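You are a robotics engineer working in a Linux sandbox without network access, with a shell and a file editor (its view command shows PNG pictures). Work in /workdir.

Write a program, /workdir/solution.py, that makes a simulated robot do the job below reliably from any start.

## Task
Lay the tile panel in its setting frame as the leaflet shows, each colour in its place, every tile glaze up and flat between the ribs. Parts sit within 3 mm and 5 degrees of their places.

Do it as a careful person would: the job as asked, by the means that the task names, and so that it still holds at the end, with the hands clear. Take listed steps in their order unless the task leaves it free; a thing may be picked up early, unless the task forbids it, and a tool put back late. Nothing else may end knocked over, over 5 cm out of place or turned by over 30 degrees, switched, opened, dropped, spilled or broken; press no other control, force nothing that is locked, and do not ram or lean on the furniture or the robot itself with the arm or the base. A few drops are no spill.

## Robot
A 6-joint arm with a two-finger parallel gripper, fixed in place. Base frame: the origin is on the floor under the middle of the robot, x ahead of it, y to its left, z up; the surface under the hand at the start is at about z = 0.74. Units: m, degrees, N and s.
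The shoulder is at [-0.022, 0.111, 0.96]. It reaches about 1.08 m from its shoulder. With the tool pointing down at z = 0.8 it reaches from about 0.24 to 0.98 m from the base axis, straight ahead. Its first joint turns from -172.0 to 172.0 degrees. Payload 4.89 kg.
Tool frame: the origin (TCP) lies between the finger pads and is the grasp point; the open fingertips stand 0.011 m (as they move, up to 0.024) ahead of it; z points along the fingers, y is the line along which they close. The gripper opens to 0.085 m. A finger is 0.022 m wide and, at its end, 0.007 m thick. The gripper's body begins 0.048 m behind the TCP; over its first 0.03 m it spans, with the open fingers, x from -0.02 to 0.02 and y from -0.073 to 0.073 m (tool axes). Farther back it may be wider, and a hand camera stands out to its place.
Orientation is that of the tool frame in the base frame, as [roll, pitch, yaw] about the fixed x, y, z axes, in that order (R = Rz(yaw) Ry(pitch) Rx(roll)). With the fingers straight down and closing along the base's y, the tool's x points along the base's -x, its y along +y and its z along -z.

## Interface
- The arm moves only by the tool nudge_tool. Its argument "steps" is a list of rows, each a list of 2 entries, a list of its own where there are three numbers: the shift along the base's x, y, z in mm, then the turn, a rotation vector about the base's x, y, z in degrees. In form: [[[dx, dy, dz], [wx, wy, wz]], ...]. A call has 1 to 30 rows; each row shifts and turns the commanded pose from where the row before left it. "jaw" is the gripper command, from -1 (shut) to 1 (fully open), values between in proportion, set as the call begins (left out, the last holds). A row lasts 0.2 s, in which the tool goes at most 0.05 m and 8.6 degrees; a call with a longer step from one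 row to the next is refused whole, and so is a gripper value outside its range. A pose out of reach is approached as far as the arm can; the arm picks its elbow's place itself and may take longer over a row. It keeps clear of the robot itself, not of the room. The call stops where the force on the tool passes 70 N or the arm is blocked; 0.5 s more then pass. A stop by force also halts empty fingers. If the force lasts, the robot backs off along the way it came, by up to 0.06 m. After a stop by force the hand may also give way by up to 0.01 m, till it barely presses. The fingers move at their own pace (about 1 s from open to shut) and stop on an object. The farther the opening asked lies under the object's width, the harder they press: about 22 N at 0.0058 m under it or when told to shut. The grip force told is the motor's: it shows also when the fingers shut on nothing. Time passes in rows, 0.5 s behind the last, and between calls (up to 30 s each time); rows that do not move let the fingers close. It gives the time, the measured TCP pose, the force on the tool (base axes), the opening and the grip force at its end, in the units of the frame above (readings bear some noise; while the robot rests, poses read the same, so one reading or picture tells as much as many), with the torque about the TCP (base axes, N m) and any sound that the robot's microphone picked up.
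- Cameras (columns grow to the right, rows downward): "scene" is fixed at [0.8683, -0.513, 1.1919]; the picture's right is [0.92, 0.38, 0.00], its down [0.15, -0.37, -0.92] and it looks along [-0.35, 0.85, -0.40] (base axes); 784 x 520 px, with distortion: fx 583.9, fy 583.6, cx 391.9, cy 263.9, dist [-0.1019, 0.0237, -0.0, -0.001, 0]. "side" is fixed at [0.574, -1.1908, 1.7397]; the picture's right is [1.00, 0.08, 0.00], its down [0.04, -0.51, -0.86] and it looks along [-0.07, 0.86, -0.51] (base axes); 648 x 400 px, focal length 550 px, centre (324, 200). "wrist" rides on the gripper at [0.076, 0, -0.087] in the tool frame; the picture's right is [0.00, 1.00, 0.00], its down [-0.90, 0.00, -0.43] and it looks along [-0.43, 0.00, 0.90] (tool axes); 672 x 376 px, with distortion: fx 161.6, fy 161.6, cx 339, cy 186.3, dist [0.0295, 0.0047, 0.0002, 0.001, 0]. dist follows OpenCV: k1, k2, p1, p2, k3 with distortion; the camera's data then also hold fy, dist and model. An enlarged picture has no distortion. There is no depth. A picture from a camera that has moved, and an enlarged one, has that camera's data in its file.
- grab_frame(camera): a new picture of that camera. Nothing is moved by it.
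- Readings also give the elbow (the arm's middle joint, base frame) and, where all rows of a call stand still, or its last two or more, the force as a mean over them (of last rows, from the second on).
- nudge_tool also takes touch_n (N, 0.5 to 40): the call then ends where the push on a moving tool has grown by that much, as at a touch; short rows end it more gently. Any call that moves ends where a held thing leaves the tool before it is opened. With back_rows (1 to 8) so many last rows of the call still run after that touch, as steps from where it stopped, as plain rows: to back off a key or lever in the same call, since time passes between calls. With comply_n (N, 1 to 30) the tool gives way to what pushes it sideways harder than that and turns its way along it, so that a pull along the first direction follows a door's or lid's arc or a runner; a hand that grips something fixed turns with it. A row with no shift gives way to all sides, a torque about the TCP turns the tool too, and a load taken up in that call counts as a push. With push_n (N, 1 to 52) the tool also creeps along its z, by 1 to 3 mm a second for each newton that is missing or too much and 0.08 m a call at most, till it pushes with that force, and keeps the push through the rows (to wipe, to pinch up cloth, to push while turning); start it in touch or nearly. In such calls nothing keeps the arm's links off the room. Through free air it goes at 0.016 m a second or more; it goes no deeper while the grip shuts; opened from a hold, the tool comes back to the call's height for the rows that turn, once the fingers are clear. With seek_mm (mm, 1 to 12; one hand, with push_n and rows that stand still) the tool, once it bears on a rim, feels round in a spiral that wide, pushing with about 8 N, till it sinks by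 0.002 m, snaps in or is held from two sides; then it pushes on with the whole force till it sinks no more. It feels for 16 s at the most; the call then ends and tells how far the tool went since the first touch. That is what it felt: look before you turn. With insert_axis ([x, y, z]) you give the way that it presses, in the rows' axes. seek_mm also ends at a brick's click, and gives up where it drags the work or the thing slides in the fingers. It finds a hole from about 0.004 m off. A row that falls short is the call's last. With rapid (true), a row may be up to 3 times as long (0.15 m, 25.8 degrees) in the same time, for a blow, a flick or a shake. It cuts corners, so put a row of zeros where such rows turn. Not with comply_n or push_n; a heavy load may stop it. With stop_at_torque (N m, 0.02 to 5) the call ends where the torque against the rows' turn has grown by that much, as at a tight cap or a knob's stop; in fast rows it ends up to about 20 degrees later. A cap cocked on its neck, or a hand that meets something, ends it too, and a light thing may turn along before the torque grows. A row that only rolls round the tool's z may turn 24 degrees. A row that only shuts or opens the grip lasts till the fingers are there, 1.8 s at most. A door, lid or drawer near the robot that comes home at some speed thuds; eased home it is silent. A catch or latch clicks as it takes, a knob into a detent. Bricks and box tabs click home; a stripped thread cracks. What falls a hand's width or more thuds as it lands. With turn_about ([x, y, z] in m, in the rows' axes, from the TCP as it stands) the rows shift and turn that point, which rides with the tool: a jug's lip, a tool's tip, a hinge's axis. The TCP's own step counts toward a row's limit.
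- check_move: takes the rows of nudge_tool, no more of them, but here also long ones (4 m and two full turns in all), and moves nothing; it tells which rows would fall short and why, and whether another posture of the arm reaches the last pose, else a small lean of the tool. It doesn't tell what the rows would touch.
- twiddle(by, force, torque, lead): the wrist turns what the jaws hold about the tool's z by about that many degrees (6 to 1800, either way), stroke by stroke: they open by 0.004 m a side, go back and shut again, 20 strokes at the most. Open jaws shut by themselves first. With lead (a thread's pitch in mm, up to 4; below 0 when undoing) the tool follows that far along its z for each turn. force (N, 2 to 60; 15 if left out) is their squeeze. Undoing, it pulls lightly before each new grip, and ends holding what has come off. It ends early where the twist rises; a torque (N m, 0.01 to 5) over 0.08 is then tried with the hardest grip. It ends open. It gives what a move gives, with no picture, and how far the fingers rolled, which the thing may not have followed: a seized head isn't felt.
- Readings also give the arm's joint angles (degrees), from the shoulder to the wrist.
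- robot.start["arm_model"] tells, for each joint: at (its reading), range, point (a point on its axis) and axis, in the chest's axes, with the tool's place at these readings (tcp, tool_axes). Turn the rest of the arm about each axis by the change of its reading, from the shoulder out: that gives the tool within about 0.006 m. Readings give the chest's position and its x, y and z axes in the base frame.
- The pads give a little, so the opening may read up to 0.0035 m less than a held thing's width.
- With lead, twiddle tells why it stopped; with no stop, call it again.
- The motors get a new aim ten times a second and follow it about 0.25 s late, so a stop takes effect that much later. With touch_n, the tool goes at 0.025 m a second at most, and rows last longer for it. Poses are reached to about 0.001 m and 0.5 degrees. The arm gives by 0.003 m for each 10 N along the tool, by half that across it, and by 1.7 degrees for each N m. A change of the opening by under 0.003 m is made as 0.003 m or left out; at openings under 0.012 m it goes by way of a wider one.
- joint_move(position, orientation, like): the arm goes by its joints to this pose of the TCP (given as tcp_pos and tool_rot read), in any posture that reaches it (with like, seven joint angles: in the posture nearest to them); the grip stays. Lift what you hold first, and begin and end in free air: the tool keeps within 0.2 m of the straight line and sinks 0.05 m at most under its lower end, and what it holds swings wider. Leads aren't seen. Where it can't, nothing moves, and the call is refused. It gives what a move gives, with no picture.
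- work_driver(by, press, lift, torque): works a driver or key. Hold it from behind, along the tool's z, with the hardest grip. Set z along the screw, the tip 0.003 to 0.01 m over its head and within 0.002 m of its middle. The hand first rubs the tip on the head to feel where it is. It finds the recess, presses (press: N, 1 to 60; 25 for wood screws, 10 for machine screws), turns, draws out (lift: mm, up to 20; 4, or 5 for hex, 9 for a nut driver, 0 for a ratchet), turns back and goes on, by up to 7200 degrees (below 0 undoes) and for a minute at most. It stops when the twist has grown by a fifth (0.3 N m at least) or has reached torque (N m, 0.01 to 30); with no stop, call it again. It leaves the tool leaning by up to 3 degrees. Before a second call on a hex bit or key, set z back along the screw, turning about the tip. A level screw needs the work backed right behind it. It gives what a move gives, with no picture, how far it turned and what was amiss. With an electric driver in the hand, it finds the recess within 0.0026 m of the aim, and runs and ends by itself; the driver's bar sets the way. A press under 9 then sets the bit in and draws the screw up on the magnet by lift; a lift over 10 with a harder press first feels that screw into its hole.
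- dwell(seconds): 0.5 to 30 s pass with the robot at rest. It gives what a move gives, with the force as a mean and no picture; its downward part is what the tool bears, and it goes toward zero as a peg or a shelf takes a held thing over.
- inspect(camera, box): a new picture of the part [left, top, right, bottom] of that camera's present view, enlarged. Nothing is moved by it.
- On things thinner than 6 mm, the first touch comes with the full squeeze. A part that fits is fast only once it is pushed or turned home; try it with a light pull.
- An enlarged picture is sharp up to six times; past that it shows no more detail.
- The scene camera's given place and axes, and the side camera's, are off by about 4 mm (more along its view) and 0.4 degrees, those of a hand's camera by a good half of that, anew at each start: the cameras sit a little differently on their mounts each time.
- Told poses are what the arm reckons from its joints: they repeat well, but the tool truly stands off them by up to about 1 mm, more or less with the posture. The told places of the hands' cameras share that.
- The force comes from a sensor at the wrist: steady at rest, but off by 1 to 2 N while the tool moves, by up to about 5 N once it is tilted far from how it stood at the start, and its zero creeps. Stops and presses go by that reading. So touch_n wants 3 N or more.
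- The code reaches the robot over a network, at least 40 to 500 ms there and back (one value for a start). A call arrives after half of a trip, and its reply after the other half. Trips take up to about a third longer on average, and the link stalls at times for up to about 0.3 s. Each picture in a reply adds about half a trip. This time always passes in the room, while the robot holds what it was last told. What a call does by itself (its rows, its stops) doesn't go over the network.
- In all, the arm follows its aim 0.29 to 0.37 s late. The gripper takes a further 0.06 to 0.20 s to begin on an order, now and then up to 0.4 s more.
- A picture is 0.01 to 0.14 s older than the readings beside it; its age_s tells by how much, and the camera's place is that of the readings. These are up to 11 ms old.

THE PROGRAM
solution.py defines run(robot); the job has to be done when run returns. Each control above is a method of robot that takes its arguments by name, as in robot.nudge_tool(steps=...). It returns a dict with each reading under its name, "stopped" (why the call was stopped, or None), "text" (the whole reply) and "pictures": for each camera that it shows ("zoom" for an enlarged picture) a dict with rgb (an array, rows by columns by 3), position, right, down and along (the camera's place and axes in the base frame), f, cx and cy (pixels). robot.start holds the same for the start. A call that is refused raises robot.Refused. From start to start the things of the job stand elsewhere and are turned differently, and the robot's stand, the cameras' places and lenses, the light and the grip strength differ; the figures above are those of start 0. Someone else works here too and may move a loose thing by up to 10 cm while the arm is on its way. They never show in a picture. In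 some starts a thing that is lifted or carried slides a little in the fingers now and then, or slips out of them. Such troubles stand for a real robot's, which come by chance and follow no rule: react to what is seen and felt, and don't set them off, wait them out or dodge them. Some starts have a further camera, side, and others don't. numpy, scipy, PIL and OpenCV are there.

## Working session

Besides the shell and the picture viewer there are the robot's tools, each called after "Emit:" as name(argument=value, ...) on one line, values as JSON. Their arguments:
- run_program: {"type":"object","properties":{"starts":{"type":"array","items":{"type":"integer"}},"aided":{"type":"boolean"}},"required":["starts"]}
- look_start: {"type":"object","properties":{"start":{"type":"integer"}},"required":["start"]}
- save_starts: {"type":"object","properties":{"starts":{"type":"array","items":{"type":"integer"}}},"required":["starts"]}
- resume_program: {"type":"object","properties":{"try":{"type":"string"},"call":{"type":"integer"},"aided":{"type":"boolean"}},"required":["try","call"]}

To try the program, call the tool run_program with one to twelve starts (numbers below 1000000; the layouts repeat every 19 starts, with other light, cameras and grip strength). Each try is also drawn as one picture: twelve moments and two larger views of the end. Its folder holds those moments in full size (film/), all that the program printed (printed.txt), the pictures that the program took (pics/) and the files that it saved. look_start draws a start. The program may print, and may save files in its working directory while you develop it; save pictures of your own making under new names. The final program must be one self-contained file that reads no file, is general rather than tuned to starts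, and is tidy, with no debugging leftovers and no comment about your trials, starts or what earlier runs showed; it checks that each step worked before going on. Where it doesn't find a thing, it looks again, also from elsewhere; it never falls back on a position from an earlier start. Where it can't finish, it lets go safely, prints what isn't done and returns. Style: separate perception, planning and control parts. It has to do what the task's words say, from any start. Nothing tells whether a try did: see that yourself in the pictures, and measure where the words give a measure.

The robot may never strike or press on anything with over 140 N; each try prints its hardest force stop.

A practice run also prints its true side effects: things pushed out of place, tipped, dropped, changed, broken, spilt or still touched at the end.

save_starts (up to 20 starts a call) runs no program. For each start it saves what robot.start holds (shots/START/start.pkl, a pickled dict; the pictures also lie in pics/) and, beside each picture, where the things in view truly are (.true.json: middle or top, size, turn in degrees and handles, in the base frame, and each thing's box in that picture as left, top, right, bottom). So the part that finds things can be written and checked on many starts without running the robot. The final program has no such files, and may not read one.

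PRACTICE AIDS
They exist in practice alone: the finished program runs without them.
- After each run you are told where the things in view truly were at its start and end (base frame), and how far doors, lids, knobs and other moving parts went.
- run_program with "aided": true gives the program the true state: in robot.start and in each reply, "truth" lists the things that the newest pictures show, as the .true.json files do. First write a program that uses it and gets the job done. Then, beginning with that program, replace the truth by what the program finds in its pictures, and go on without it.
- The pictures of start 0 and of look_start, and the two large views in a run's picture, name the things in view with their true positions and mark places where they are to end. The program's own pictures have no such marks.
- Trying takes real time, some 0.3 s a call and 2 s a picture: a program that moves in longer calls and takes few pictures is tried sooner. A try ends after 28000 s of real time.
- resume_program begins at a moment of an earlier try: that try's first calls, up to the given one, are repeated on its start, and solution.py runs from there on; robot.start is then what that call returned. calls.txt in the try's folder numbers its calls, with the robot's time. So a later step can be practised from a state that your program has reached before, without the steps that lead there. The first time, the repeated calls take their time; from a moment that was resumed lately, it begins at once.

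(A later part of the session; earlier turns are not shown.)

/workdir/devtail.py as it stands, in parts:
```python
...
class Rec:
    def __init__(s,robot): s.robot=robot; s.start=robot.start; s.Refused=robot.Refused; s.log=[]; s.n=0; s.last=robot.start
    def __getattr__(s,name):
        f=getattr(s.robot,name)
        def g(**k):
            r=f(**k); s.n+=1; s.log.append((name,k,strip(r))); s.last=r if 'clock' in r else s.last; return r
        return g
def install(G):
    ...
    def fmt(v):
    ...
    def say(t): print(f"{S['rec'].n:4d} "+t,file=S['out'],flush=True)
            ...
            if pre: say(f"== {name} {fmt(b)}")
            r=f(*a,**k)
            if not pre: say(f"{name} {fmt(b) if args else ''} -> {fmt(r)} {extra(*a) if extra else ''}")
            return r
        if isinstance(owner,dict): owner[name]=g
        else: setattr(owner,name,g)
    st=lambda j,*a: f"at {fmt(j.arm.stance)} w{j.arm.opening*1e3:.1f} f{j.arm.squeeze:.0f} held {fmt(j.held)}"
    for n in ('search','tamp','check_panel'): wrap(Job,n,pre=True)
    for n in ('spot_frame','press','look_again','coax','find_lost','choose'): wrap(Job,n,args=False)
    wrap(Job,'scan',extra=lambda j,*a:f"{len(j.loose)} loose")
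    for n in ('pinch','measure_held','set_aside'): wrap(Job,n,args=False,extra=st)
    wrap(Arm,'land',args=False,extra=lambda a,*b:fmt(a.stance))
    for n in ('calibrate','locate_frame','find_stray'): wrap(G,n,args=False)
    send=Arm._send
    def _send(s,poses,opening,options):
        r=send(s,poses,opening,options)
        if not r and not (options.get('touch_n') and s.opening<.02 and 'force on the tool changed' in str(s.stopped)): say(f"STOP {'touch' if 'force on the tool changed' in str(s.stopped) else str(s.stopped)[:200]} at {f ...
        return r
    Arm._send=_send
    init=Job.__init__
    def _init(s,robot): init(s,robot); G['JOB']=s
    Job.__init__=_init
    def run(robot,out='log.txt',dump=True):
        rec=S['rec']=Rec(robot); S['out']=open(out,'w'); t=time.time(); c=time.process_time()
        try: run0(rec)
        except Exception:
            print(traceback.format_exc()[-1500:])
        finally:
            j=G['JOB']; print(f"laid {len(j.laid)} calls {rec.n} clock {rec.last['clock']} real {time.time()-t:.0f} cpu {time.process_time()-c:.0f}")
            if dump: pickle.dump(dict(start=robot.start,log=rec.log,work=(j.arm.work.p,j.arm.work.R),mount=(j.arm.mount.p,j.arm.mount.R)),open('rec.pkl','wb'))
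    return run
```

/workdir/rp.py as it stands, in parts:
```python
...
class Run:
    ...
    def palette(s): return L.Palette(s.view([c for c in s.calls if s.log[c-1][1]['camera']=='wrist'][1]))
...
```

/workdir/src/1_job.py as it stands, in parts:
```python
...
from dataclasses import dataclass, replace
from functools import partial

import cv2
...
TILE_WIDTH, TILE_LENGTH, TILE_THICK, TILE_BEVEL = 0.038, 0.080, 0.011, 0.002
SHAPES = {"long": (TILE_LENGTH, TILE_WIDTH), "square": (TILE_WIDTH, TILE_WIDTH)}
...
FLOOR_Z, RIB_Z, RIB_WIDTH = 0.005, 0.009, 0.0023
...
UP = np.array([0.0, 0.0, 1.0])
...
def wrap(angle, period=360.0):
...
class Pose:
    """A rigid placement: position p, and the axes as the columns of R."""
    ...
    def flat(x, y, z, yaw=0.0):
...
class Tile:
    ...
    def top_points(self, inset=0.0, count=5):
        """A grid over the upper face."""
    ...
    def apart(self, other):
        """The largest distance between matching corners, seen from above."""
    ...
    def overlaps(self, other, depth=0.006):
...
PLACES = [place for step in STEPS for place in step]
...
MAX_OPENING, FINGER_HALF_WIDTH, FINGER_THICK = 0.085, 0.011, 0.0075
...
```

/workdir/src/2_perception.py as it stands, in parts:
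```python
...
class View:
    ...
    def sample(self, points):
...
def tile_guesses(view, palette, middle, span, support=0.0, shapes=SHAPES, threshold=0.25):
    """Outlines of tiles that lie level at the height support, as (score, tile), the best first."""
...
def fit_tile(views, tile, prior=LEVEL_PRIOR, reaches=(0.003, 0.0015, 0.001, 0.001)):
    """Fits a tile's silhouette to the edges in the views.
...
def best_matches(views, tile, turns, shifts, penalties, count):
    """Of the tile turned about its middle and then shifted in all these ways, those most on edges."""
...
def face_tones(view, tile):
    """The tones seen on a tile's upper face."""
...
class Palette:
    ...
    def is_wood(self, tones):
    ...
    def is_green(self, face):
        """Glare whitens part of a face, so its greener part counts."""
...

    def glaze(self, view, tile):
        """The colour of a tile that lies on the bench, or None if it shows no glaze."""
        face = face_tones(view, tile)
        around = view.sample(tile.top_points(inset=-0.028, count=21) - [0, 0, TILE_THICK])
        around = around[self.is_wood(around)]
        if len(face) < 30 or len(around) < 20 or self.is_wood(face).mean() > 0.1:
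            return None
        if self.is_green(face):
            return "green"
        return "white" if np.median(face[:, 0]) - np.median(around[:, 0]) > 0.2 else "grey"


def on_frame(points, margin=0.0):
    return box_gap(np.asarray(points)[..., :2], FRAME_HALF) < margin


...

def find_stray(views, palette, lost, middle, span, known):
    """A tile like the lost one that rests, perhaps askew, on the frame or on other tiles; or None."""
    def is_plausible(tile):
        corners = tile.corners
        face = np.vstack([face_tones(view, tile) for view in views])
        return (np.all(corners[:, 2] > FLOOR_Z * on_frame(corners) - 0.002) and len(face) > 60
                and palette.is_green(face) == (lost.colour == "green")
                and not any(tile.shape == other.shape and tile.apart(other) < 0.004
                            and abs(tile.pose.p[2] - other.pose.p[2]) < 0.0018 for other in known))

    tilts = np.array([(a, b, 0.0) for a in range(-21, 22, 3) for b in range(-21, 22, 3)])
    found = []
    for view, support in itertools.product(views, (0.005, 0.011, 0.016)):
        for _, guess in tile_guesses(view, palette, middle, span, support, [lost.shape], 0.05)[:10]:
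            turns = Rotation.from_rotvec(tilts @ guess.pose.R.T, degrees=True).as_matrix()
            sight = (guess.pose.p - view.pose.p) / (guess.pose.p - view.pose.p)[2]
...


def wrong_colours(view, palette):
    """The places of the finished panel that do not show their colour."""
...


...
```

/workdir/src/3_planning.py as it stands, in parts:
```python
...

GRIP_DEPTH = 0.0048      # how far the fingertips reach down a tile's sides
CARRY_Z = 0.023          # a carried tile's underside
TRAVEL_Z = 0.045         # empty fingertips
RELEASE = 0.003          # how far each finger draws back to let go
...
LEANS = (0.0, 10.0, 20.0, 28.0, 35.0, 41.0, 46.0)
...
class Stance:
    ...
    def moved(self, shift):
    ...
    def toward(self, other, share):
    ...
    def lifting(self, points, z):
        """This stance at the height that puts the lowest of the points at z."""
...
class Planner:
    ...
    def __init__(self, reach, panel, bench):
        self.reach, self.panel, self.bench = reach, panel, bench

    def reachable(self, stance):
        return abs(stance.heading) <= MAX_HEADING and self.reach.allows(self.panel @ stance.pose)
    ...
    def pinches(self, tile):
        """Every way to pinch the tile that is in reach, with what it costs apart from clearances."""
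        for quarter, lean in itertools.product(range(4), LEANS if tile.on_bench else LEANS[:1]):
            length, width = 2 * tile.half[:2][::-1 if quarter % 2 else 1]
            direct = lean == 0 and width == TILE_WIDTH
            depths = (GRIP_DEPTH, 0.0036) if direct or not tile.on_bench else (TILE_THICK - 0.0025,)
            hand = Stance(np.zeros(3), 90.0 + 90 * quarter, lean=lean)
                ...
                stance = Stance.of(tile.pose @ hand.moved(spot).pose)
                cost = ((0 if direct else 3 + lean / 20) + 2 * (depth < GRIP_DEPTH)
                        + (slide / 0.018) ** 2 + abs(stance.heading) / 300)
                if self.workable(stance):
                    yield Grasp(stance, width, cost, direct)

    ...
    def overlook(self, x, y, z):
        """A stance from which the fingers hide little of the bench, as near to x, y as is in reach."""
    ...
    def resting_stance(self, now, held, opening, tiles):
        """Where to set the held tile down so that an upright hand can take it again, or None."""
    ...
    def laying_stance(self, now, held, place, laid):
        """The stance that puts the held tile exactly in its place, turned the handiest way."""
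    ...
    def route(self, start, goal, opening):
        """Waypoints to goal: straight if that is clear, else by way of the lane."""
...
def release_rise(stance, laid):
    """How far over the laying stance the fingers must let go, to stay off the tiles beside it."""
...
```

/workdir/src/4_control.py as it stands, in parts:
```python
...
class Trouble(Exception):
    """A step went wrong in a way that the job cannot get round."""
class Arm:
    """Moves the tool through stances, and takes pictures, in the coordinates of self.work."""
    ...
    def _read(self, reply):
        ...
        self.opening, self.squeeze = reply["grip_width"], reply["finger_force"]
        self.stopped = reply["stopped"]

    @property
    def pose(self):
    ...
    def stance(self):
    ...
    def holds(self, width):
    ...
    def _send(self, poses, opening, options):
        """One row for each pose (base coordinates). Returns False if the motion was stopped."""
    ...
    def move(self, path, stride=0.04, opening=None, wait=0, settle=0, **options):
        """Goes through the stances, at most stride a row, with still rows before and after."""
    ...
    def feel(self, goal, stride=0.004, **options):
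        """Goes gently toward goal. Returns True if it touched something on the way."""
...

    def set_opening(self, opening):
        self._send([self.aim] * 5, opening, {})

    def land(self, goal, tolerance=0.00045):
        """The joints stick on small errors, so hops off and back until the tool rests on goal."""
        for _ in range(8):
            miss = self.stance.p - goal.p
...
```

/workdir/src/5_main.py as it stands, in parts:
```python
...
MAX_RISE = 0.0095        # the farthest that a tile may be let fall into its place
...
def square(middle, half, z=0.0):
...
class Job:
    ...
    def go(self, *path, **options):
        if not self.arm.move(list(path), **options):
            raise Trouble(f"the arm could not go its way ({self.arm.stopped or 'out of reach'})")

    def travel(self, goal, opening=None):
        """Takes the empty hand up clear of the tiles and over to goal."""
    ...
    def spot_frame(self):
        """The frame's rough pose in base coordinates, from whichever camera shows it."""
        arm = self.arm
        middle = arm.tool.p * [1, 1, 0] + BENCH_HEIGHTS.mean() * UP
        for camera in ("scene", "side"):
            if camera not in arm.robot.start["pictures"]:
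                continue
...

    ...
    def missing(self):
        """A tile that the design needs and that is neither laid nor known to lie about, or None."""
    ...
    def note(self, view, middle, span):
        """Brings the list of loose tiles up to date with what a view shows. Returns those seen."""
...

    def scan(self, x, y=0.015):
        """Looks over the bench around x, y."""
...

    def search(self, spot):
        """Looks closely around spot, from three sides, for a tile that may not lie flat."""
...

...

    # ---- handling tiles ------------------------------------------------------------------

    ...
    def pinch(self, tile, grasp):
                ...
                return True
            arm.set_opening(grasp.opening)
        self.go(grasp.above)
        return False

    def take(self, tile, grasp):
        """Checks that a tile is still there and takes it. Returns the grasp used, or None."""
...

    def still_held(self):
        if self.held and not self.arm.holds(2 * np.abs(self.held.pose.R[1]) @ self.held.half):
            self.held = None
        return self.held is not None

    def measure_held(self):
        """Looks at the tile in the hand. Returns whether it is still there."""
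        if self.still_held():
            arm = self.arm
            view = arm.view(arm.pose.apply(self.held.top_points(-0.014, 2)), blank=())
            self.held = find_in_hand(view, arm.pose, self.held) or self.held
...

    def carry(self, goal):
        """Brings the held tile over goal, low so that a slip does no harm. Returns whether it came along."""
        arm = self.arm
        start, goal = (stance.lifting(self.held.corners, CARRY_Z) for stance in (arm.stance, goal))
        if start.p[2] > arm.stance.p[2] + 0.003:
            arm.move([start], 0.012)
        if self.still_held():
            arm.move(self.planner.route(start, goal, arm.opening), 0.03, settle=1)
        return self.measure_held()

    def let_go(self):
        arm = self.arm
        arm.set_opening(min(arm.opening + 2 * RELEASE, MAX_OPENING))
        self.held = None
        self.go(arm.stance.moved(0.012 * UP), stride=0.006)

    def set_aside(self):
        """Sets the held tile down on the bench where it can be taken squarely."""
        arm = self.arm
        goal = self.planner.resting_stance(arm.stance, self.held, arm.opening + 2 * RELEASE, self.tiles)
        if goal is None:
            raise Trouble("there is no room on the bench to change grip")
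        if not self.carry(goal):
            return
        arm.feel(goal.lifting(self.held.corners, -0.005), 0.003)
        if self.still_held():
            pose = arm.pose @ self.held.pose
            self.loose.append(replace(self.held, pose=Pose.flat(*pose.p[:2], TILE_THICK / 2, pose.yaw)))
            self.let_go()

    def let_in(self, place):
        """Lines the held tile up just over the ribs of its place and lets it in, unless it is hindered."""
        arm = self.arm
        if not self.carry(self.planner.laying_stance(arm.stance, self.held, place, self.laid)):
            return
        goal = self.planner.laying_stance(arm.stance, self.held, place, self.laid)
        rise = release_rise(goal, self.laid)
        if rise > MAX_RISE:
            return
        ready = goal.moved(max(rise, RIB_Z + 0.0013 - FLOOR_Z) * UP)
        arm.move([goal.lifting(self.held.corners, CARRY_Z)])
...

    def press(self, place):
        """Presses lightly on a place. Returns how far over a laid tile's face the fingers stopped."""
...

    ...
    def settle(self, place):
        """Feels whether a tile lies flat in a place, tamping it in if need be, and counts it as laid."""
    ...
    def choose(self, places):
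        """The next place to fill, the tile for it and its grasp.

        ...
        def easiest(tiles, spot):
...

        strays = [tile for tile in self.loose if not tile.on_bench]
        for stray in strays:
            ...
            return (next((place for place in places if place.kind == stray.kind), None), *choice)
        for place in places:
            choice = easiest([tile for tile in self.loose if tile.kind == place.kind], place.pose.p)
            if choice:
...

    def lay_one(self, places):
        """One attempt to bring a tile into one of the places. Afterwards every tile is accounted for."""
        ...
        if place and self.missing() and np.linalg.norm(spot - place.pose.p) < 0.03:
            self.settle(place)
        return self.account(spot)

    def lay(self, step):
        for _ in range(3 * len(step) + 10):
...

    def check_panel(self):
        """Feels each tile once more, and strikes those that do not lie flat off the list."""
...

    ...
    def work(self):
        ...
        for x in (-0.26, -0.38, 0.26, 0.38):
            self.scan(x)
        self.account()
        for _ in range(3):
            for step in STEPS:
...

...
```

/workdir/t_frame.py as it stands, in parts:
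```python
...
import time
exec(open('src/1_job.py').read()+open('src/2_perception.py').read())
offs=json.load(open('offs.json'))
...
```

```bash
cd /workdir && python3 - <<'E'
s=open('src/2_perception.py').read()
a=s.index('    def glaze(self'); b=s.index('def on_frame(')
s=s[:a]+'''    def glaze(self, view, tile):
        """The colour of a tile that lies on the bench, or None if it shows no glaze or no bench round it."""
        face = face_tones(view, tile)
        ring = tile.top_points(inset=-0.028, count=21) - TILE_THICK * UP
        around, gap = view.sample(ring), tile.gap(ring)
        wood = self.is_wood(around)
        if len(face) < 30 or self.is_wood(face).mean() > 0.1 or wood[(gap > 0.005) & (gap < 0.016)].mean() < 0.15:
            return None
        if self.is_green(face):
            return "green"
        return "white" if np.median(face[:, 0]) - np.median(around[wood, 0]) > 0.2 else "grey"


'''+s[b:]
a=s.index('def find_stray('); b=s.index('def wrong_colours(')
s=s[:a]+'''def find_stray(views, palette, middle, span, known):
    """A tile besides the known ones, on the bench, the frame or other tiles, perhaps askew; or None."""
    def is_plausible(tile):
        corners = tile.corners
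        face = np.vstack([face_tones(view, tile) for view in views])
        return (np.all(corners[:, 2] > FLOOR_Z * on_frame(corners) - 0.0025) and len(face) > 60
                and palette.is_wood(face).mean() < 0.1
                and not any(tile.overlaps(other) and abs(tile.pose.p[2] - other.pose.p[2]) < 0.0018
                            and tile.pose.tilt < 2.5 for other in known))

    tilts = np.array([(a, b, 0.0) for a in range(-21, 22, 3) for b in range(-21, 22, 3)])
    found = []
    for view, support in itertools.product(views, (0.002, 0.009, 0.016)):
        for _, guess in tile_guesses(view, palette, middle, span, support, SHAPES, 0.05)[:14]:
            turns = Rotation.from_rotvec(tilts @ guess.pose.R.T, degrees=True).as_matrix()
            sight = (guess.pose.p - view.pose.p) / (guess.pose.p - view.pose.p)[2]
            shifts = np.array([rise * sight + (x, y, 0) for rise in np.arange(-4.5, 5, 1.5)
                               for x in (-0.8, 0, 0.8) for y in (-0.8, 0, 0.8)]) / 1000
            guess, = best_matches(views, guess, turns, shifts, 0.002 * np.abs(tilts).sum(axis=1)[:, None], 1)
            tile, sides = fit_tile(views, guess, (0.002,) * 3 + (0.04,) * 3, (0.002, 0.0012, 0.001))
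            if np.all(sides > 0.5) and sides.mean() > 0.75 and is_plausible(tile):
                found.append((sides.mean() + 0.1 * (tile.shape == "long"), tile))
    return max(found, key=lambda item: item[0], default=(0.0, None))[1]


'''+s[b:]
open('src/2_perception.py','w').write(s)

s=open('src/3_planning.py').read()
s=s.replace("""        self.reach, self.panel, self.bench = reach, panel, bench
""","""        self.reach, self.panel, self.bench = reach, panel, bench
        self.failed = []    # the stances of grasps that did not work
""")
s=s.replace("itertools.product(range(4), LEANS if tile.on_bench else LEANS[:1])","itertools.product(range(4), LEANS)")
s=s.replace("depths = (GRIP_DEPTH, 0.0036) if direct or not tile.on_bench else (TILE_THICK - 0.0025,)","depths = [depth for depth in GRIP_DEPTHS if (depth <= LAYING_DEPTH if direct else depth > lean / 7000)]")
s=s.replace("""                cost = ((0 if direct else 3 + lean / 20) + 2 * (depth < GRIP_DEPTH)
                        + (slide / 0.018) ** 2 + abs(stance.heading) / 300)
""","""                failures = sum(np.linalg.norm(stance.p - other.p) < 0.006
                               and abs(stance.heading - other.heading) < 20 for other in self.failed)
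                cost = ((0 if direct else 3 + lean / 20 + (depth < max(depths))) + 2 * (depth < LAYING_DEPTH)
                        + (slide / 0.018) ** 2 + abs(stance.heading) / 300 + 1.5 * failures)
""")
s=s.replace("GRIP_DEPTH = 0.0048      # how far the fingertips reach down a tile's sides\n","LAYING_DEPTH = 0.0048    # how far the fingertips reach down the sides of a tile that is to be laid\nGRIP_DEPTHS = (0.0036, LAYING_DEPTH, 0.0085)\n")
s=s.replace("direct = lean == 0 and width == TILE_WIDTH","direct = lean == 0 and width == TILE_WIDTH and tile.on_bench")
open('src/3_planning.py','w').write(s)

s=open('src/4_control.py').read()
s=s.replace('''        self.stopped = reply["stopped"]
''','''        self.stopped = reply["stopped"]
        self.lost_hold = "left the tool" in (self.stopped or "")
''')
s=s.replace('''    def set_opening(self, opening):
        self._send([self.aim] * 5, opening, {})
''','''    def set_opening(self, opening):
        self._send([self.aim] * 5, opening, {})

    def rest(self):
        self._send([self.aim] * 3, None, {})
''')
open('src/4_control.py','w').write(s)

s=open('src/5_main.py').read()
s=s.replace('''        if not self.arm.move(list(path), **options):
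            raise Trouble(f"the arm could not go its way ({self.arm.stopped or 'out of reach'})")
''','''        arm = self.arm
        if not (arm.move(path, **options) or arm.lost_hold and arm.move(path, **options)):
            raise Trouble(f"the arm could not go its way ({arm.stopped or 'out of reach'})")
''')
a=s.index('    def search(self'); b=s.index('    # ---- handling tiles')
s=s[:a]+'''    def search(self, spot, lost):
        """Looks closely around spot, from three sides, for a tile that is not on the lists."""
        views = []
        x, y = np.clip(spot[0], -0.38, 0.38), np.clip(spot[1] + 0.04, -0.05, 0.075)
        for dx, dy in ((0.0, 0.0), (-0.07, -0.06), (0.07, -0.06)):
            self.travel(self.planner.overlook(x + dx, y + dy, 0.14), MAX_OPENING)
            views.append(self.arm.view(square(spot, 0.11)))
        stray = find_stray(views, self.palette, spot, 0.28, self.tiles)
        if stray is None or stray.on_bench:
            for view in views:
                self.note(view, spot, 0.3)
            return
        if self.palette.is_green(np.vstack([face_tones(view, stray) for view in views])):
            stray = replace(stray, votes=("green",))
        else:
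            stray = replace(stray, votes=("grey" if lost.colour == "green" else lost.colour,))
        fits = [place for place in PLACES if place not in self.laid
                and place.kind == stray.kind == lost.kind and stray.apart(place) < 0.008]
        if not (fits and self.settle(fits[0])):
            self.loose = [tile for tile in self.loose if tile.on_bench] + [stray]

    def account(self):
        """Looks everywhere until it is known where each tile is."""
        for y, x in itertools.product((0.015, -0.05), (-0.26, -0.38, 0.26, 0.38)):
            if self.missing():
                self.scan(x, y)
        for y, x in itertools.product((-0.04, 0.08), (-0.12, 0.0, 0.12, 0.25, 0.38, -0.25, -0.38)):
            if self.missing():
                self.search(np.array([x, y, 0.0]), self.missing())
        if self.missing():
            raise Trouble(f"a {self.missing().kind} tile cannot be found")

'''+s[b:]
s=s.replace('''            arm.set_opening(grasp.opening)
        self.go(grasp.above)
''','''            arm.set_opening(grasp.opening)
        self.planner.failed.append(grasp.stance)
        self.go(grasp.above)
''')
a=s.index('    def still_held('); b=s.index('    def measure_held(')
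s=s[:a]+'''    def still_held(self):
        if self.held:
            width = 2 * np.abs(self.held.pose.R[1]) @ self.held.half
            if not self.arm.holds(width):
                self.arm.rest()
            if not self.arm.holds(width):
                self.held = None
        return self.held is not None

'''+s[b:]
a=s.index('    def carry('); b=s.index('    def press(')
s=s[:a]+'''    def carry(self, goal):
        """Brings the held tile over goal, low so that a slip does no harm. Returns whether it came along."""
        arm = self.arm
        goal = goal.lifting(self.held.corners, CARRY_Z)
        for _ in range(2):
            start = arm.stance.lifting(self.held.corners, CARRY_Z)
            if start.p[2] > arm.stance.p[2] + 0.003:
                arm.move([start], 0.012)
            there = self.still_held() and arm.move(self.planner.route(start, goal, arm.opening), 0.03, settle=1)
            if there or not self.still_held():
                return self.measure_held()
            if not arm.lost_hold:
                break
        raise Trouble(f"a tile could not be carried ({arm.stopped or 'out of reach'})")

    def let_go(self):
        arm = self.arm
        arm.set_opening(min(arm.opening + 2 * RELEASE, MAX_OPENING))
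        self.held = None
        self.go(arm.stance.moved(0.012 * UP), stride=0.006)

    def set_aside(self):
        """Sets the held tile down on the bench where it can be taken squarely. Returns whether it did."""
        arm = self.arm
        goal = self.planner.resting_stance(arm.stance, self.held, arm.opening + 2 * RELEASE, self.tiles)
        if goal is None:
            raise Trouble("there is no room on the bench to change grip")
        if self.carry(goal):
            arm.feel(goal.lifting(self.held.corners, -0.005), 0.003)
        if not self.still_held():
            return False
        pose = arm.pose @ self.held.pose
        self.loose.append(replace(self.held, pose=Pose.flat(*pose.p[:2], TILE_THICK / 2, pose.yaw)))
        self.let_go()
        return True

    def let_in(self, place):
        """Lines the held tile up just over the ribs of its place and lets it in. Returns whether it did."""
        arm = self.arm
        if not self.carry(self.planner.laying_stance(arm.stance, self.held, place, self.laid)):
            return False
        goal = self.planner.laying_stance(arm.stance, self.held, place, self.laid)
        rise = release_rise(goal, self.laid)
        if rise > MAX_RISE:
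            return False
        ready = goal.moved(max(rise, RIB_Z + 0.0013 - FLOOR_Z) * UP)
        arm.move([goal.lifting(self.held.corners, CARRY_Z)])
        if self.still_held() and arm.feel(ready):
            if arm.pose.p[2] > ready.p[2] + 0.0012:
                return False
            ready = ready.moved(0.0012 * UP)
        if not self.still_held():
            return False
        arm.land(ready)
        if rise == 0:
            arm.feel(goal.moved(0.0015 * UP), 0.0015)
        self.let_go()
        return True

'''+s[b:]
a=s.index('        strays = [tile for tile in self.loose'); b=s.index('        for place in places:\n            choice')
s=s[:a]+'''        for stray in (tile for tile in self.loose if not tile.on_bench):
            choice = easiest([stray], stray.pose.p)
            if choice is None:
                raise Trouble(f"a {stray.kind} tile lies where it cannot be taken")
            return (None, *choice)
'''+s[b:]
a=s.index('    def lay_one('); b=s.index('    def check_panel(')
s=s[:a]+'''    def fetch(self, place, tile, grasp):
        """Brings a tile into its place or else to a free spot. Returns where something went amiss, if so."""
        grasp = self.take(tile, grasp)
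        if grasp is None:
            return tile.pose.p
        ready = place is not None and grasp.direct
        for _ in range(2):
            if ready and self.still_held() and self.let_in(place):
                return None if self.settle(place) else place.pose.p
        if not (self.still_held() and self.set_aside()):
            return self.arm.pose.p
        return place.pose.p if ready else None

    def lay(self, step):
        for _ in range(4 * len(step) + 10):
            self.account()
            places = [place for place in step if place not in self.laid]
            if not places:
                return
            place, tile, grasp = self.choose(places)
            amiss = self.fetch(place, tile, grasp)
            if amiss is not None:
                self.search(amiss * [1, 1, 0], tile)
        raise Trouble("the tiles would not go in")

'''+s[b:]
s=s.replace('''            self.settle(place)
        self.account()

    def check_colours''','''            if not self.settle(place):
                self.search(place.pose.p * [1, 1, 0], place)

    def check_colours''')
s=s.replace('''            self.scan(x)
        self.account()
''','''            self.scan(x)
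''')
s=s.replace("    def scan(self, x, y=0.015):","    def scan(self, x, y):").replace("            self.scan(x)\n","            self.scan(x, 0.015)\n")
open('src/5_main.py','w').write(s)
s=open('src/4_control.py').read()
open('src/4_control.py','w').write(s)
s=open('src/1_job.py').read().replace("from functools import partial\n","")
open('src/1_job.py','w').write(s)
s=open('devtail.py').read()
s=s.replace("for n in ('spot_frame','press','look_again','coax','find_lost','choose')","for n in ('spot_frame','press','look_again','choose')")
s=s.replace("    wrap(Arm,'land',args=False,extra=lambda a,*b:fmt(a.stance))\n","")
s=s.replace("    send=Arm._send\n","""    fs=G['find_stray']
    def fs2(views,palette,middle,span,known):
        S.setdefault('strays',[]).append((S['rec'].n,middle,[(t.shape,t.pose.p,t.pose.R,t.votes) for t in known],S['rec'].truth)); return fs(views,palette,middle,span,known)
    G['find_stray']=fs2
    send=Arm._send
""")
s=s.replace("s.last=robot.start\n","s.last=robot.start; s.truth=None\n").replace("else s.last; return r","else s.last; s.truth=r.get('truth',s.truth); return r")
s=s.replace("pickle.dump(dict(start=","pickle.dump(dict(strays=S.get('strays',[]),start=")
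open('devtail.py','w').write(s)
E
cat > x_drop.txt <<'E'

# ---- injected drops ----
_rng = np.random.default_rng(int(1e6 * abs(np.random.default_rng().random())))
_carry = Job.carry
_S = {'n': 0}
def _carry2(self, goal):
    arm = self.arm
    if _S['n'] < DROPS and len(self.laid) >= AFTER and _rng.random() < CHANCE:
        _S['n'] += 1
        goal2 = goal.lifting(self.held.corners, CARRY_Z); start = arm.stance.lifting(self.held.corners, CARRY_Z)
        arm.move([start], 0.012)
        mid = start.toward(goal2, _rng.uniform(0.1, 1.0))
        arm.move([mid], 0.03)
        if self.still_held():
            say(f"INJECT drop {fmt(replace(self.held, pose=arm.pose @ self.held.pose))}")
            arm.set_opening(min(arm.opening + 0.006, 0.085)); self.held = None
        return False
    return _carry(self, goal)
Job.carry = _carry2
DROPS, AFTER, CHANCE = 14, 2, 0.45
E
./build.sh dev x_drop.txt; grep -n "arm.move(list\|def move" src/*
```

```text
src/3_planning.py:39:    def moved(self, shift):
src/4_control.py:63:    def move(self, path, stride=0.04, opening=None, wait=0, settle=0, **options):
```

Emit:
run_program(starts=[13,5], aided=true)

```text
start 13: the program ran to its end; ended at 2368 s after 842 calls; force stops 0; side effects: none; picture: runs/013_start13/film.png
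truly, at the start (base frame, m): green long tile middle [0.601, 0.561, 0.754], turned 48.0 degrees; grey long tile middle [0.466, 0.52, 0.754], turned 45.0 degrees; white square tile middle [0.581, 0.688, 0.754], turned 45.0 degrees; green long tile middle [0.926, 0.06, 0.754], turned 45.0 degrees; grey long tile middle [0.972, 0.013, 0.754], turned 45.0 degrees; white square tile middle [1.001, 0.267, 0.754], turned 45.0 degrees; green long tile middle [0.419, 0.566, 0.754], turned 45.0 degrees; grey square tile middle [1.093, 0.175, 0.754], turned 45.0 degrees; white long tile middle [0.373, 0.613, 0.754], turned 45.0 degrees; green long tile middle [0.832, 0.153, 0.754], turned 45.0 degrees; grey long tile middle [0.957, 0.185, 0.754], turned 45.0 degrees; white long tile middle [1.003, 0.138, 0.754], turned 45.0 degrees; grey long tile middle [0.544, 0.598, 0.754], turned 45.0 degrees; white long tile middle [0.513, 0.473, 0.754], turned 45.0 degrees; green square tile middle [1.046, 0.209, 0.754], turned 31.0 degrees; grey long tile middle [0.497, 0.644, 0.754], turned 45.0 degrees
truly, at the end (base frame, m): green long tile middle [0.871, 0.129, 0.754], turned 45.0 degrees; grey long tile middle [0.608, 0.456, 0.759], turned 45.0 degrees; white square tile middle [0.652, 0.501, 0.759], turned 45.0 degrees; green long tile middle [0.765, 0.384, 0.763], turned -44.0 degrees; grey long tile middle [0.972, 0.013, 0.754], turned 45.0 degrees; white square tile middle [1.001, 0.267, 0.754], turned 45.0 degrees; green long tile middle [0.697, 0.397, 0.759], turned 135.0 degrees; grey square tile middle [1.093, 0.175, 0.754], turned 45.0 degrees; white long tile middle [0.373, 0.613, 0.754], turned 45.0 degrees; green long tile middle [0.637, 0.397, 0.759], turned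 135.0 degrees; grey long tile middle [0.957, 0.185, 0.754], turned 45.0 degrees; white long tile middle [1.003, 0.138, 0.754], turned 45.0 degrees; grey long tile middle [0.5, 0.543, 0.754], turned 0.0 degrees; white long tile middle [0.513, 0.473, 0.754], turned 45.0 degrees; green square tile middle [1.046, 0.209, 0.754], turned 31.0 degrees; grey long tile middle [0.667, 0.456, 0.759], turned 45.0 degrees
Not done: the tiles would not go in. 12 of 19 tiles are not laid.
laid 7 calls 842 clock 2368.4 real 2488 cpu 1099

start 5: the program ran to its end; ended at 1567 s after 581 calls; force stops 0; side effects: none; picture: runs/013_start5/film.png
truly, at the start (base frame, m): green long tile middle [0.378, 0.551, 0.754], turned 45.0 degrees; grey long tile middle [0.254, 0.52, 0.754], turned 45.0 degrees; white square tile middle [0.363, 0.677, 0.754], turned 36.0 degrees; green long tile middle [0.713, 0.06, 0.754], turned 45.0 degrees; grey long tile middle [0.76, 0.013, 0.754], turned 45.0 degrees; white square tile middle [0.789, 0.267, 0.754], turned 45.0 degrees; green long tile middle [0.207, 0.566, 0.754], turned 45.0 degrees; grey square tile middle [0.881, 0.175, 0.754], turned 45.0 degrees; white long tile middle [0.161, 0.613, 0.754], turned 45.0 degrees; green long tile middle [0.62, 0.153, 0.754], turned 45.0 degrees; grey long tile middle [0.745, 0.185, 0.754], turned 45.0 degrees; white long tile middle [0.791, 0.138, 0.754], turned 45.0 degrees; grey long tile middle [0.332, 0.598, 0.754], turned 45.0 degrees; white long tile middle [0.301, 0.473, 0.754], turned 45.0 degrees; green square tile middle [0.835, 0.221, 0.754], turned 45.0 degrees; grey long tile middle [0.285, 0.644, 0.754], turned 45.0 degrees
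truly, at the end (base frame, m): green long tile middle [0.366, 0.397, 0.759], turned 135.0 degrees; grey long tile middle [0.397, 0.456, 0.759], turned 45.0 degrees; white square tile middle [0.441, 0.501, 0.759], turned 45.0 degrees; green long tile middle [0.544, 0.396, 0.759], turned -45.0 degrees; grey long tile middle [0.485, 0.278, 0.759], turned 135.0 degrees; white square tile middle [0.411, 0.352, 0.759], turned 46.0 degrees; green long tile middle [0.426, 0.396, 0.759], turned -45.0 degrees; grey square tile middle [0.881, 0.175, 0.754], turned 45.0 degrees; white long tile middle [0.515, 0.337, 0.759], turned 45.0 degrees; green long tile middle [0.484, 0.397, 0.759], turned 135.0 degrees; grey long tile middle [0.455, 0.456, 0.759], turned 45.0 degrees; white long tile middle [0.456, 0.337, 0.759], turned 45.0 degrees; grey long tile middle [0.362, 0.638, 0.754], turned 90.0 degrees; white long tile middle [0.574, 0.337, 0.759], turned 45.0 degrees; green square tile middle [0.835, 0.221, 0.754], turned 45.0 degrees; grey long tile middle [0.533, 0.288, 0.767], turned -48.0 degrees
Not done: a grey long tile lies where it cannot be taken. 6 of 19 tiles are not laid.
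laid 13 calls 581 clock 1567.0 real 1542 cpu 615
```

```bash
cd /workdir; cat > lg.sh <<'E'
#!/bin/sh
# lg.sh run start [from to]: brief log
awk -v a=${3:-0} -v b=${4:-99999} '$1>=a && $1<=b' runs/0*$1_start$2/log.txt | grep -vE "look_again  -> <|pinch  -> True|measure_held  -> True|locate_frame|spot_frame|== search" | sed -E 's/ F\[.*//; s/\(<[a-z ]+([-0-9]+)\.[0-9],([-0-9]+)\.[0-9],10\.5 y[0-9.]+>/(\1,\2/; s/([0-9])\.[0-9]([, >\]])/\1\2/g; s/  -> / /; s/ held None//; s/stopped in row.*measured one/SLIP/' | cut -c1-130
E
chmod +x lg.sh; ./lg.sh 13 5 | tail -n +3
```

```text
  24 scan (-0.3800 0.0150) -> None 10 loose
  26 scan (0.2600 0.0150) -> None 19 loose
  28 scan (0.3800 0.0150) -> None 19 loose
  28 choose (-147,63 <white square -326.0,132.8,5.5 y81.3> G[-326.0,132.8,29.1 h-8.7] w38 o48 c0.0) 
  44 press -0.0002 
  44 choose (-147,0 <grey long -292.1,-54.6,5.5 y89.9> G[-292.1,-54.6,29.1 h-0.1] w38 o48 c0.0) 
  56 STOP touch at [-147.3,0.3,36.9 h-0.1] goal [-147.1,0.1,35.8 h0.1]
  61 press -0.0003 
  61 choose (-105,42 <grey long -291.7,55.2,5.5 y89.5> G[-291.7,55.2,29.1 h-0.5] w38 o48 c0.0) 
  69 INJECT drop <grey long -138.3,45.0,29.0 y89.9 p-0.0 r0.1>
  77 find_stray < long -138.0,44.4,21.8 y90.0 p0.2 r1.5> 
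  77 choose (None <grey long -138.0,44.4,21.8 y90.0 p0.2 r1.5> G[-137.4,44.4,41.7 h-0.0 r1.5 l-0.2] w38 o48 c3.0) 
  82 INJECT drop <grey long -203.9,10.7,29.2 y90.0 p0.2 r0.8>
  83 set_aside False at [-203.4,11.4,49.4 h-0.2 r1.0 l-0.2] w44.5 f0
  90 find_stray < long -197.7,10.8,12.3 y90.3 p-0.4 r21.9> 
  90 choose (None <grey long -197.7,10.8,12.3 y90.3 p-0.4 r21.9> G[-194.0,10.8,21.6 h-89.7 r0.4 l-21.9] w80 o85 c4.3) 
  98 STOP touch at [-299.3,105.1,16.4 h-45.0] goal [-300.0,105.0,10.9 h-45.0]
 100 set_aside True at [-299.4,104.9,28.4 h-45.0] w85.1 f0
 100 choose (-105,42 <grey long -357.7,54.7,5.5 y90.1> G[-357.7,54.7,29.1 h0.1] w38 o48 c0.0) 
 108 INJECT drop <grey long -176.2,45.5,28.9 y90.0 p0.0 r0.1>
 116 find_stray < long -183.5,46.6,12.5 y94.4 p-0.6 r-22.4> 
 116 choose (None <grey long -183.5,46.6,12.5 y94.4 p-0.6 r-22.4> G[-187.3,46.2,21.7 h-85.6 r0.6 l22.4] w80 o85 c4.3) 
 123 STOP touch at [-345.5,31.1,17.6 h0.1] goal [-345.0,30.3,12.2 h-0.0]
 125 set_aside True at [-345.5,31.1,29.1 h0.1] w85.1 f0
 125 choose (-105,42 <grey long 291.9,54.4,5.5 y90.4> G[291.9,54.4,29.1 h0.4] w38 o48 c0.0) 
 141 press -0.0004 
 141 choose (-63,63 <grey square -395.1,144.8,5.5 y-0.2> G[-395.1,144.8,29.1 h-0.2] w38 o48 c0.0) 
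 152 INJECT drop <grey square -292.9,120.1,28.3 y-0.2>
 160 find_stray < square -293.3,120.1,15.4 y0.3 p0.4 r2.2> 
 160 choose (None <grey square -293.3,120.1,15.4 y0.3 p0.4 r2.2> G[-293.2,126.1,35.6 h0.3 r0.4 l2.2] w38 o48 c3.3) 
 165 INJECT drop <grey square -325.4,107.5,29.2 y0.3 p0.3 r1.5>
 166 set_aside False at [-325.7,114.8,49.9 h-0.0 r0.2 l1.3] w44.5 f0
 173 find_stray < square -326.6,107.7,16.1 y0.5 p-1.1 r2.6> 
 173 choose (None <grey square -326.6,107.7,16.1 y0.5 p-1.1 r2.6> G[-327.0,106.8,36.0 h0.5 r-1.1 l2.6] w38 o48 c3.0) 
 179 INJECT drop <grey square -365.6,93.5,29.1 y0.0 p-0.4 r0.6>
 180 set_aside False at [-365.6,93.7,49.5 h-0.0] w44.5 f0
 187 find_stray < long -231.5,55.1,5.5 y93.0 p0.9 r-4.9> 
 189 scan (-0.2600 0.0150) -> None 16 loose
 189 choose (-63,63 <grey square -365.5,94.2,5.5 y0.7> G[-365.5,94.2,29.1 h0.7] w38 o48 c0.0) 
 205 press -0.0004 
 205 choose (-126,-63 <green long -228.6,54.8,5.5 y93.9> G[-228.6,54.8,29.1 h3.9] w38 o48 c0.0) 
 221 press -0.0002 
 221 choose (-84,-21 <green long -357.9,-55.2,5.5 y90.1> G[-357.9,-55.2,29.1 h0.1] w38 o48 c0.0) 
 237 press -0.0002 
 237 choose (-42,21 <green long 226.0,54.3,5.5 y90.0> G[226.0,54.3,29.1 h-0.0] w38 o48 c0.0) 
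 247 INJECT drop <green long 168.2,47.9,29.1 y109.5 p-0.2 r-0.2>
 255 find_stray < long 167.7,48.0,13.8 y109.7 p-0.3 r-0.0> 
 255 choose (None <green long 167.7,48.0,13.8 y109.7 p-0.3 r-0.0> G[167.8,47.9,33.7 h19.7] w38 o48 c3.1) 
 262 STOP touch at [225.0,45.3,25.4 h-0.0] goal [224.9,45.3,20.8 h0.0]
 264 set_aside True at [225.2,45.3,37.0 h-0.0] w44.5 f0
 264 choose (-42,21 <green long 225.0,44.8,5.5 y90.0> G[225.0,44.8,29.1 h-0.0] w38 o48 c0.0) 
 272 INJECT drop <green long -33.5,22.3,28.5 y176.9 p0.2 r-0.1>
 280 find_stray < long -147.0,-0.2,11.4 y89.0 p-0.9 r-2.8> 
 282 scan (-0.2600 0.0150) -> None 13 loose
 284 scan (-0.3800 0.0150) -> None 13 loose
 286 scan (0.2600 0.0150) -> None 13 loose
 288 scan (0.3800 0.0150) -> None 13 loose
 290 scan (-0.2600 -0.0500) -> None 13 loose
 292 scan (-0.3800 -0.0500) -> None 13 loose
 294 scan (0.2600 -0.0500) -> None 13 loose
 296 scan (0.3800 -0.0500) -> None 13 loose
 302 find_stray < long -34.2,21.4,14.0 y177.0 p0.6 r-5.3> 
 302 choose (None <green long -34.2,21.4,14.0 y177.0 p0.6 r-5.3> G[-27.1,18.8,37.6 h87.0 r-5.3 l-0.6] w38 o48 c4.5) 
 309 pinch False at [-27.5,19.0,67.2 h87.0 r-5.2 l-0.8] w48.0 f0
 315 find_stray < long -34.3,25.5,14.4 y0.8 p-0.1 r1.9> 
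 315 choose (None <green long -34.3,25.5,14.4 y0.8 p-0.1 r1.9> G[-26.8,25.0,34.3 h-89.2 r1.9 l0.1] w38 o48 c3.7) 
 322 INJECT drop <green long -273.8,-41.4,28.7 y85.1 p-0.1 r0.4>
 323 set_aside False at [-272.7,-35.1,48.4 h-4.2] w44.5 f0
 330 find_stray < long -273.9,-40.6,5.5 y85.7 p0.4 r0.9> 
 330 choose (-42,21 <green long 226.0,-55.3,5.5 y90.0> G[226.0,-55.3,29.1 h-0.0] w38 o48 c0.0) 
 347 press -0.0003 
 347 choose (0,63 <green long 357.9,-54.5,5.5 y90.2> G[357.9,-54.5,29.1 h0.2] w38 o48 c0.0) 
 363 press -0.0004 
 363 choose (-63,-63 <white square 264.4,144.7,5.5 y-0.4> G[273.4,144.7,29.1 h89.6] w38 o48 c2.1) 
 381 press -0.0003 
 381 choose (-21,-42 <white long 357.6,55.2,5.5 y89.9> G[357.6,55.2,29.1 h-0.1] w38 o48 c0.0) 
 397 press -0.0002 
 397 choose (21,0 <white long -424.1,-55.0,5.5 y90.3> G[-424.1,-55.0,29.1 h0.3] w38 o48 c0.0) 
 413 press -0.0003 
 413 choose (63,42 <white long -226.2,-55.1,5.5 y90.2> G[-226.2,-70.1,29.1 h0.2] w38 o42 c3.3) 
 430 press -0.0004 
 430 choose (42,-63 <grey long 423.8,-54.5,5.5 y90.2> G[423.8,-54.5,29.1 h0.2] w38 o48 c0.0) 
 438 INJECT drop <grey long 289.5,-58.6,28.5 y121.8 p0.3 r-0.1>
 446 find_stray < long 289.2,-58.1,5.0 y120.9 p-0.4 r0.1> 
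 446 choose (42,-63 <grey long 289.4,-58.4,5.5 y120.8> G[289.4,-58.4,29.1 h30.8] w38 o48 c0.1) 
 462 press -0.0003 
 462 choose (84,-21 <grey long -345.5,31.4,5.5 y-0.1> G[-345.5,31.4,29.1 h89.9] w38 o48 c0.3) 
 470 INJECT drop <grey long -208.8,14.9,28.4 y-0.2>
 478 find_stray < long -208.7,14.5,10.2 y1.0 p-6.5 r1.9> 
 478 choose (None <grey long -208.7,14.5,10.2 y1.0 p-6.5 r1.9> G[-210.9,13.8,29.9 h-88.8 r1.9 l6.5] w38 o48 c3.3) 
 485 STOP touch at [-330.0,-14.6,26.0 h-0.0] goal [-330.0,-15.1,20.2 h-0.0]
 487 set_aside True at [-329.8,-15.0,38.2 h-0.0] w44.5 f0
 487 choose (84,-21 <grey long -330.0,-14.9,5.5 y90.0> G[-330.0,-14.9,29.1 h-0.0] w38 o48 c0.0) 
 495 INJECT drop <grey long 68.5,-21.0,28.7 y176.4 p0.1 r0.1>
 503 find_stray < long 1.8,60.3,16.1 y-0.3 p-0.6 r-8.1> 
 505 scan (-0.2600 0.0150) -> None 6 loose
 507 scan (-0.3800 0.0150) -> None 6 loose
 509 scan (0.2600 0.0150) -> None 6 loose
 511 scan (0.3800 0.0150) -> None 6 loose
 513 scan (-0.2600 -0.0500) -> None 6 loose
 515 scan (-0.3800 -0.0500) -> None 6 loose
 517 scan (0.2600 -0.0500) -> None 6 loose
 519 scan (0.3800 -0.0500) -> None 6 loose
 525 find_stray < long -20.8,-41.8,11.7 y90.6 p-0.2 r6.6> 
 525 choose (None <grey long -20.8,-41.8,11.7 y90.6 p-0.2 r6.6> G[-27.5,-41.9,27.9 h-89.4 r0.2 l3.4] w80 o85 c8.5) 
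 528 STOP SLIP at [-27.9,-42.0,32.4 h-89.3 r-0.0 l3.1] goal [-27.7,-41.8,28.0 h-89.4 r0.1 l3.3]
 530 pinch False at [-27.3,-41.8,57.9 h-89.3 r0.1 l3.1] w85.1 f0
 536 find_stray < long -83.7,-20.3,11.2 y0.1 p-0.0 r-3.2> 
 538 scan (-0.2600 0.0150) -> None 6 loose
 540 scan (-0.3800 0.0150) -> None 6 loose
 542 scan (0.2600 0.0150) -> None 6 loose
 544 scan (0.3800 0.0150) -> None 6 loose
 546 scan (-0.2600 -0.0500) -> None 6 loose
 548 scan (-0.3800 -0.0500) -> None 6 loose
 550 scan (0.2600 -0.0500) -> None 6 loose
 552 scan (0.3800 -0.0500) -> None 6 loose
 558 find_stray < long -20.6,-41.3,11.5 y90.2 p-0.2 r5.8> 
 558 choose (None <grey long -20.6,-41.3,11.5 y90.2 p-0.2 r5.8> G[-20.2,-41.4,28.1 h-89.8 r0.2 l4.2] w80 o85 c10.3) 
 561 STOP SLIP at [-20.4,-40.6,33.5 h-89.9 r-0.0 l3.8] goal [-20.3,-41.2,28.2 h-89.8 r0.2 l4.2]
 563 pinch False at [-20.1,-42.1,56.4 h-89.9 r-0.0 l4.5] w85.1 f0
 569 find_stray < long -146.2,2.7,13.5 y91.2 p1.8 r-4.2> 
 569 choose (None <grey long -146.2,2.7,13.5 y91.2 p1.8 r-4.2> G[-147.8,-5.4,38.9 h1.3 r-4.2 l8.2] w38 o48 c5.8) 
 572 STOP SLIP at [-152.7,-5.8,40.3 h0.9 r-3.2 l8.2] goal [-147.9,-5.4,38.8 h1.4 r-4.2 l8.2]
 574 pinch False at [-145.3,-5.6,69.2 h1.4 r-4.3 l8.3] w48.3 f0
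 580 find_stray < long -104.7,42.6,11.2 y90.1 p0.3 r4.1> 
```

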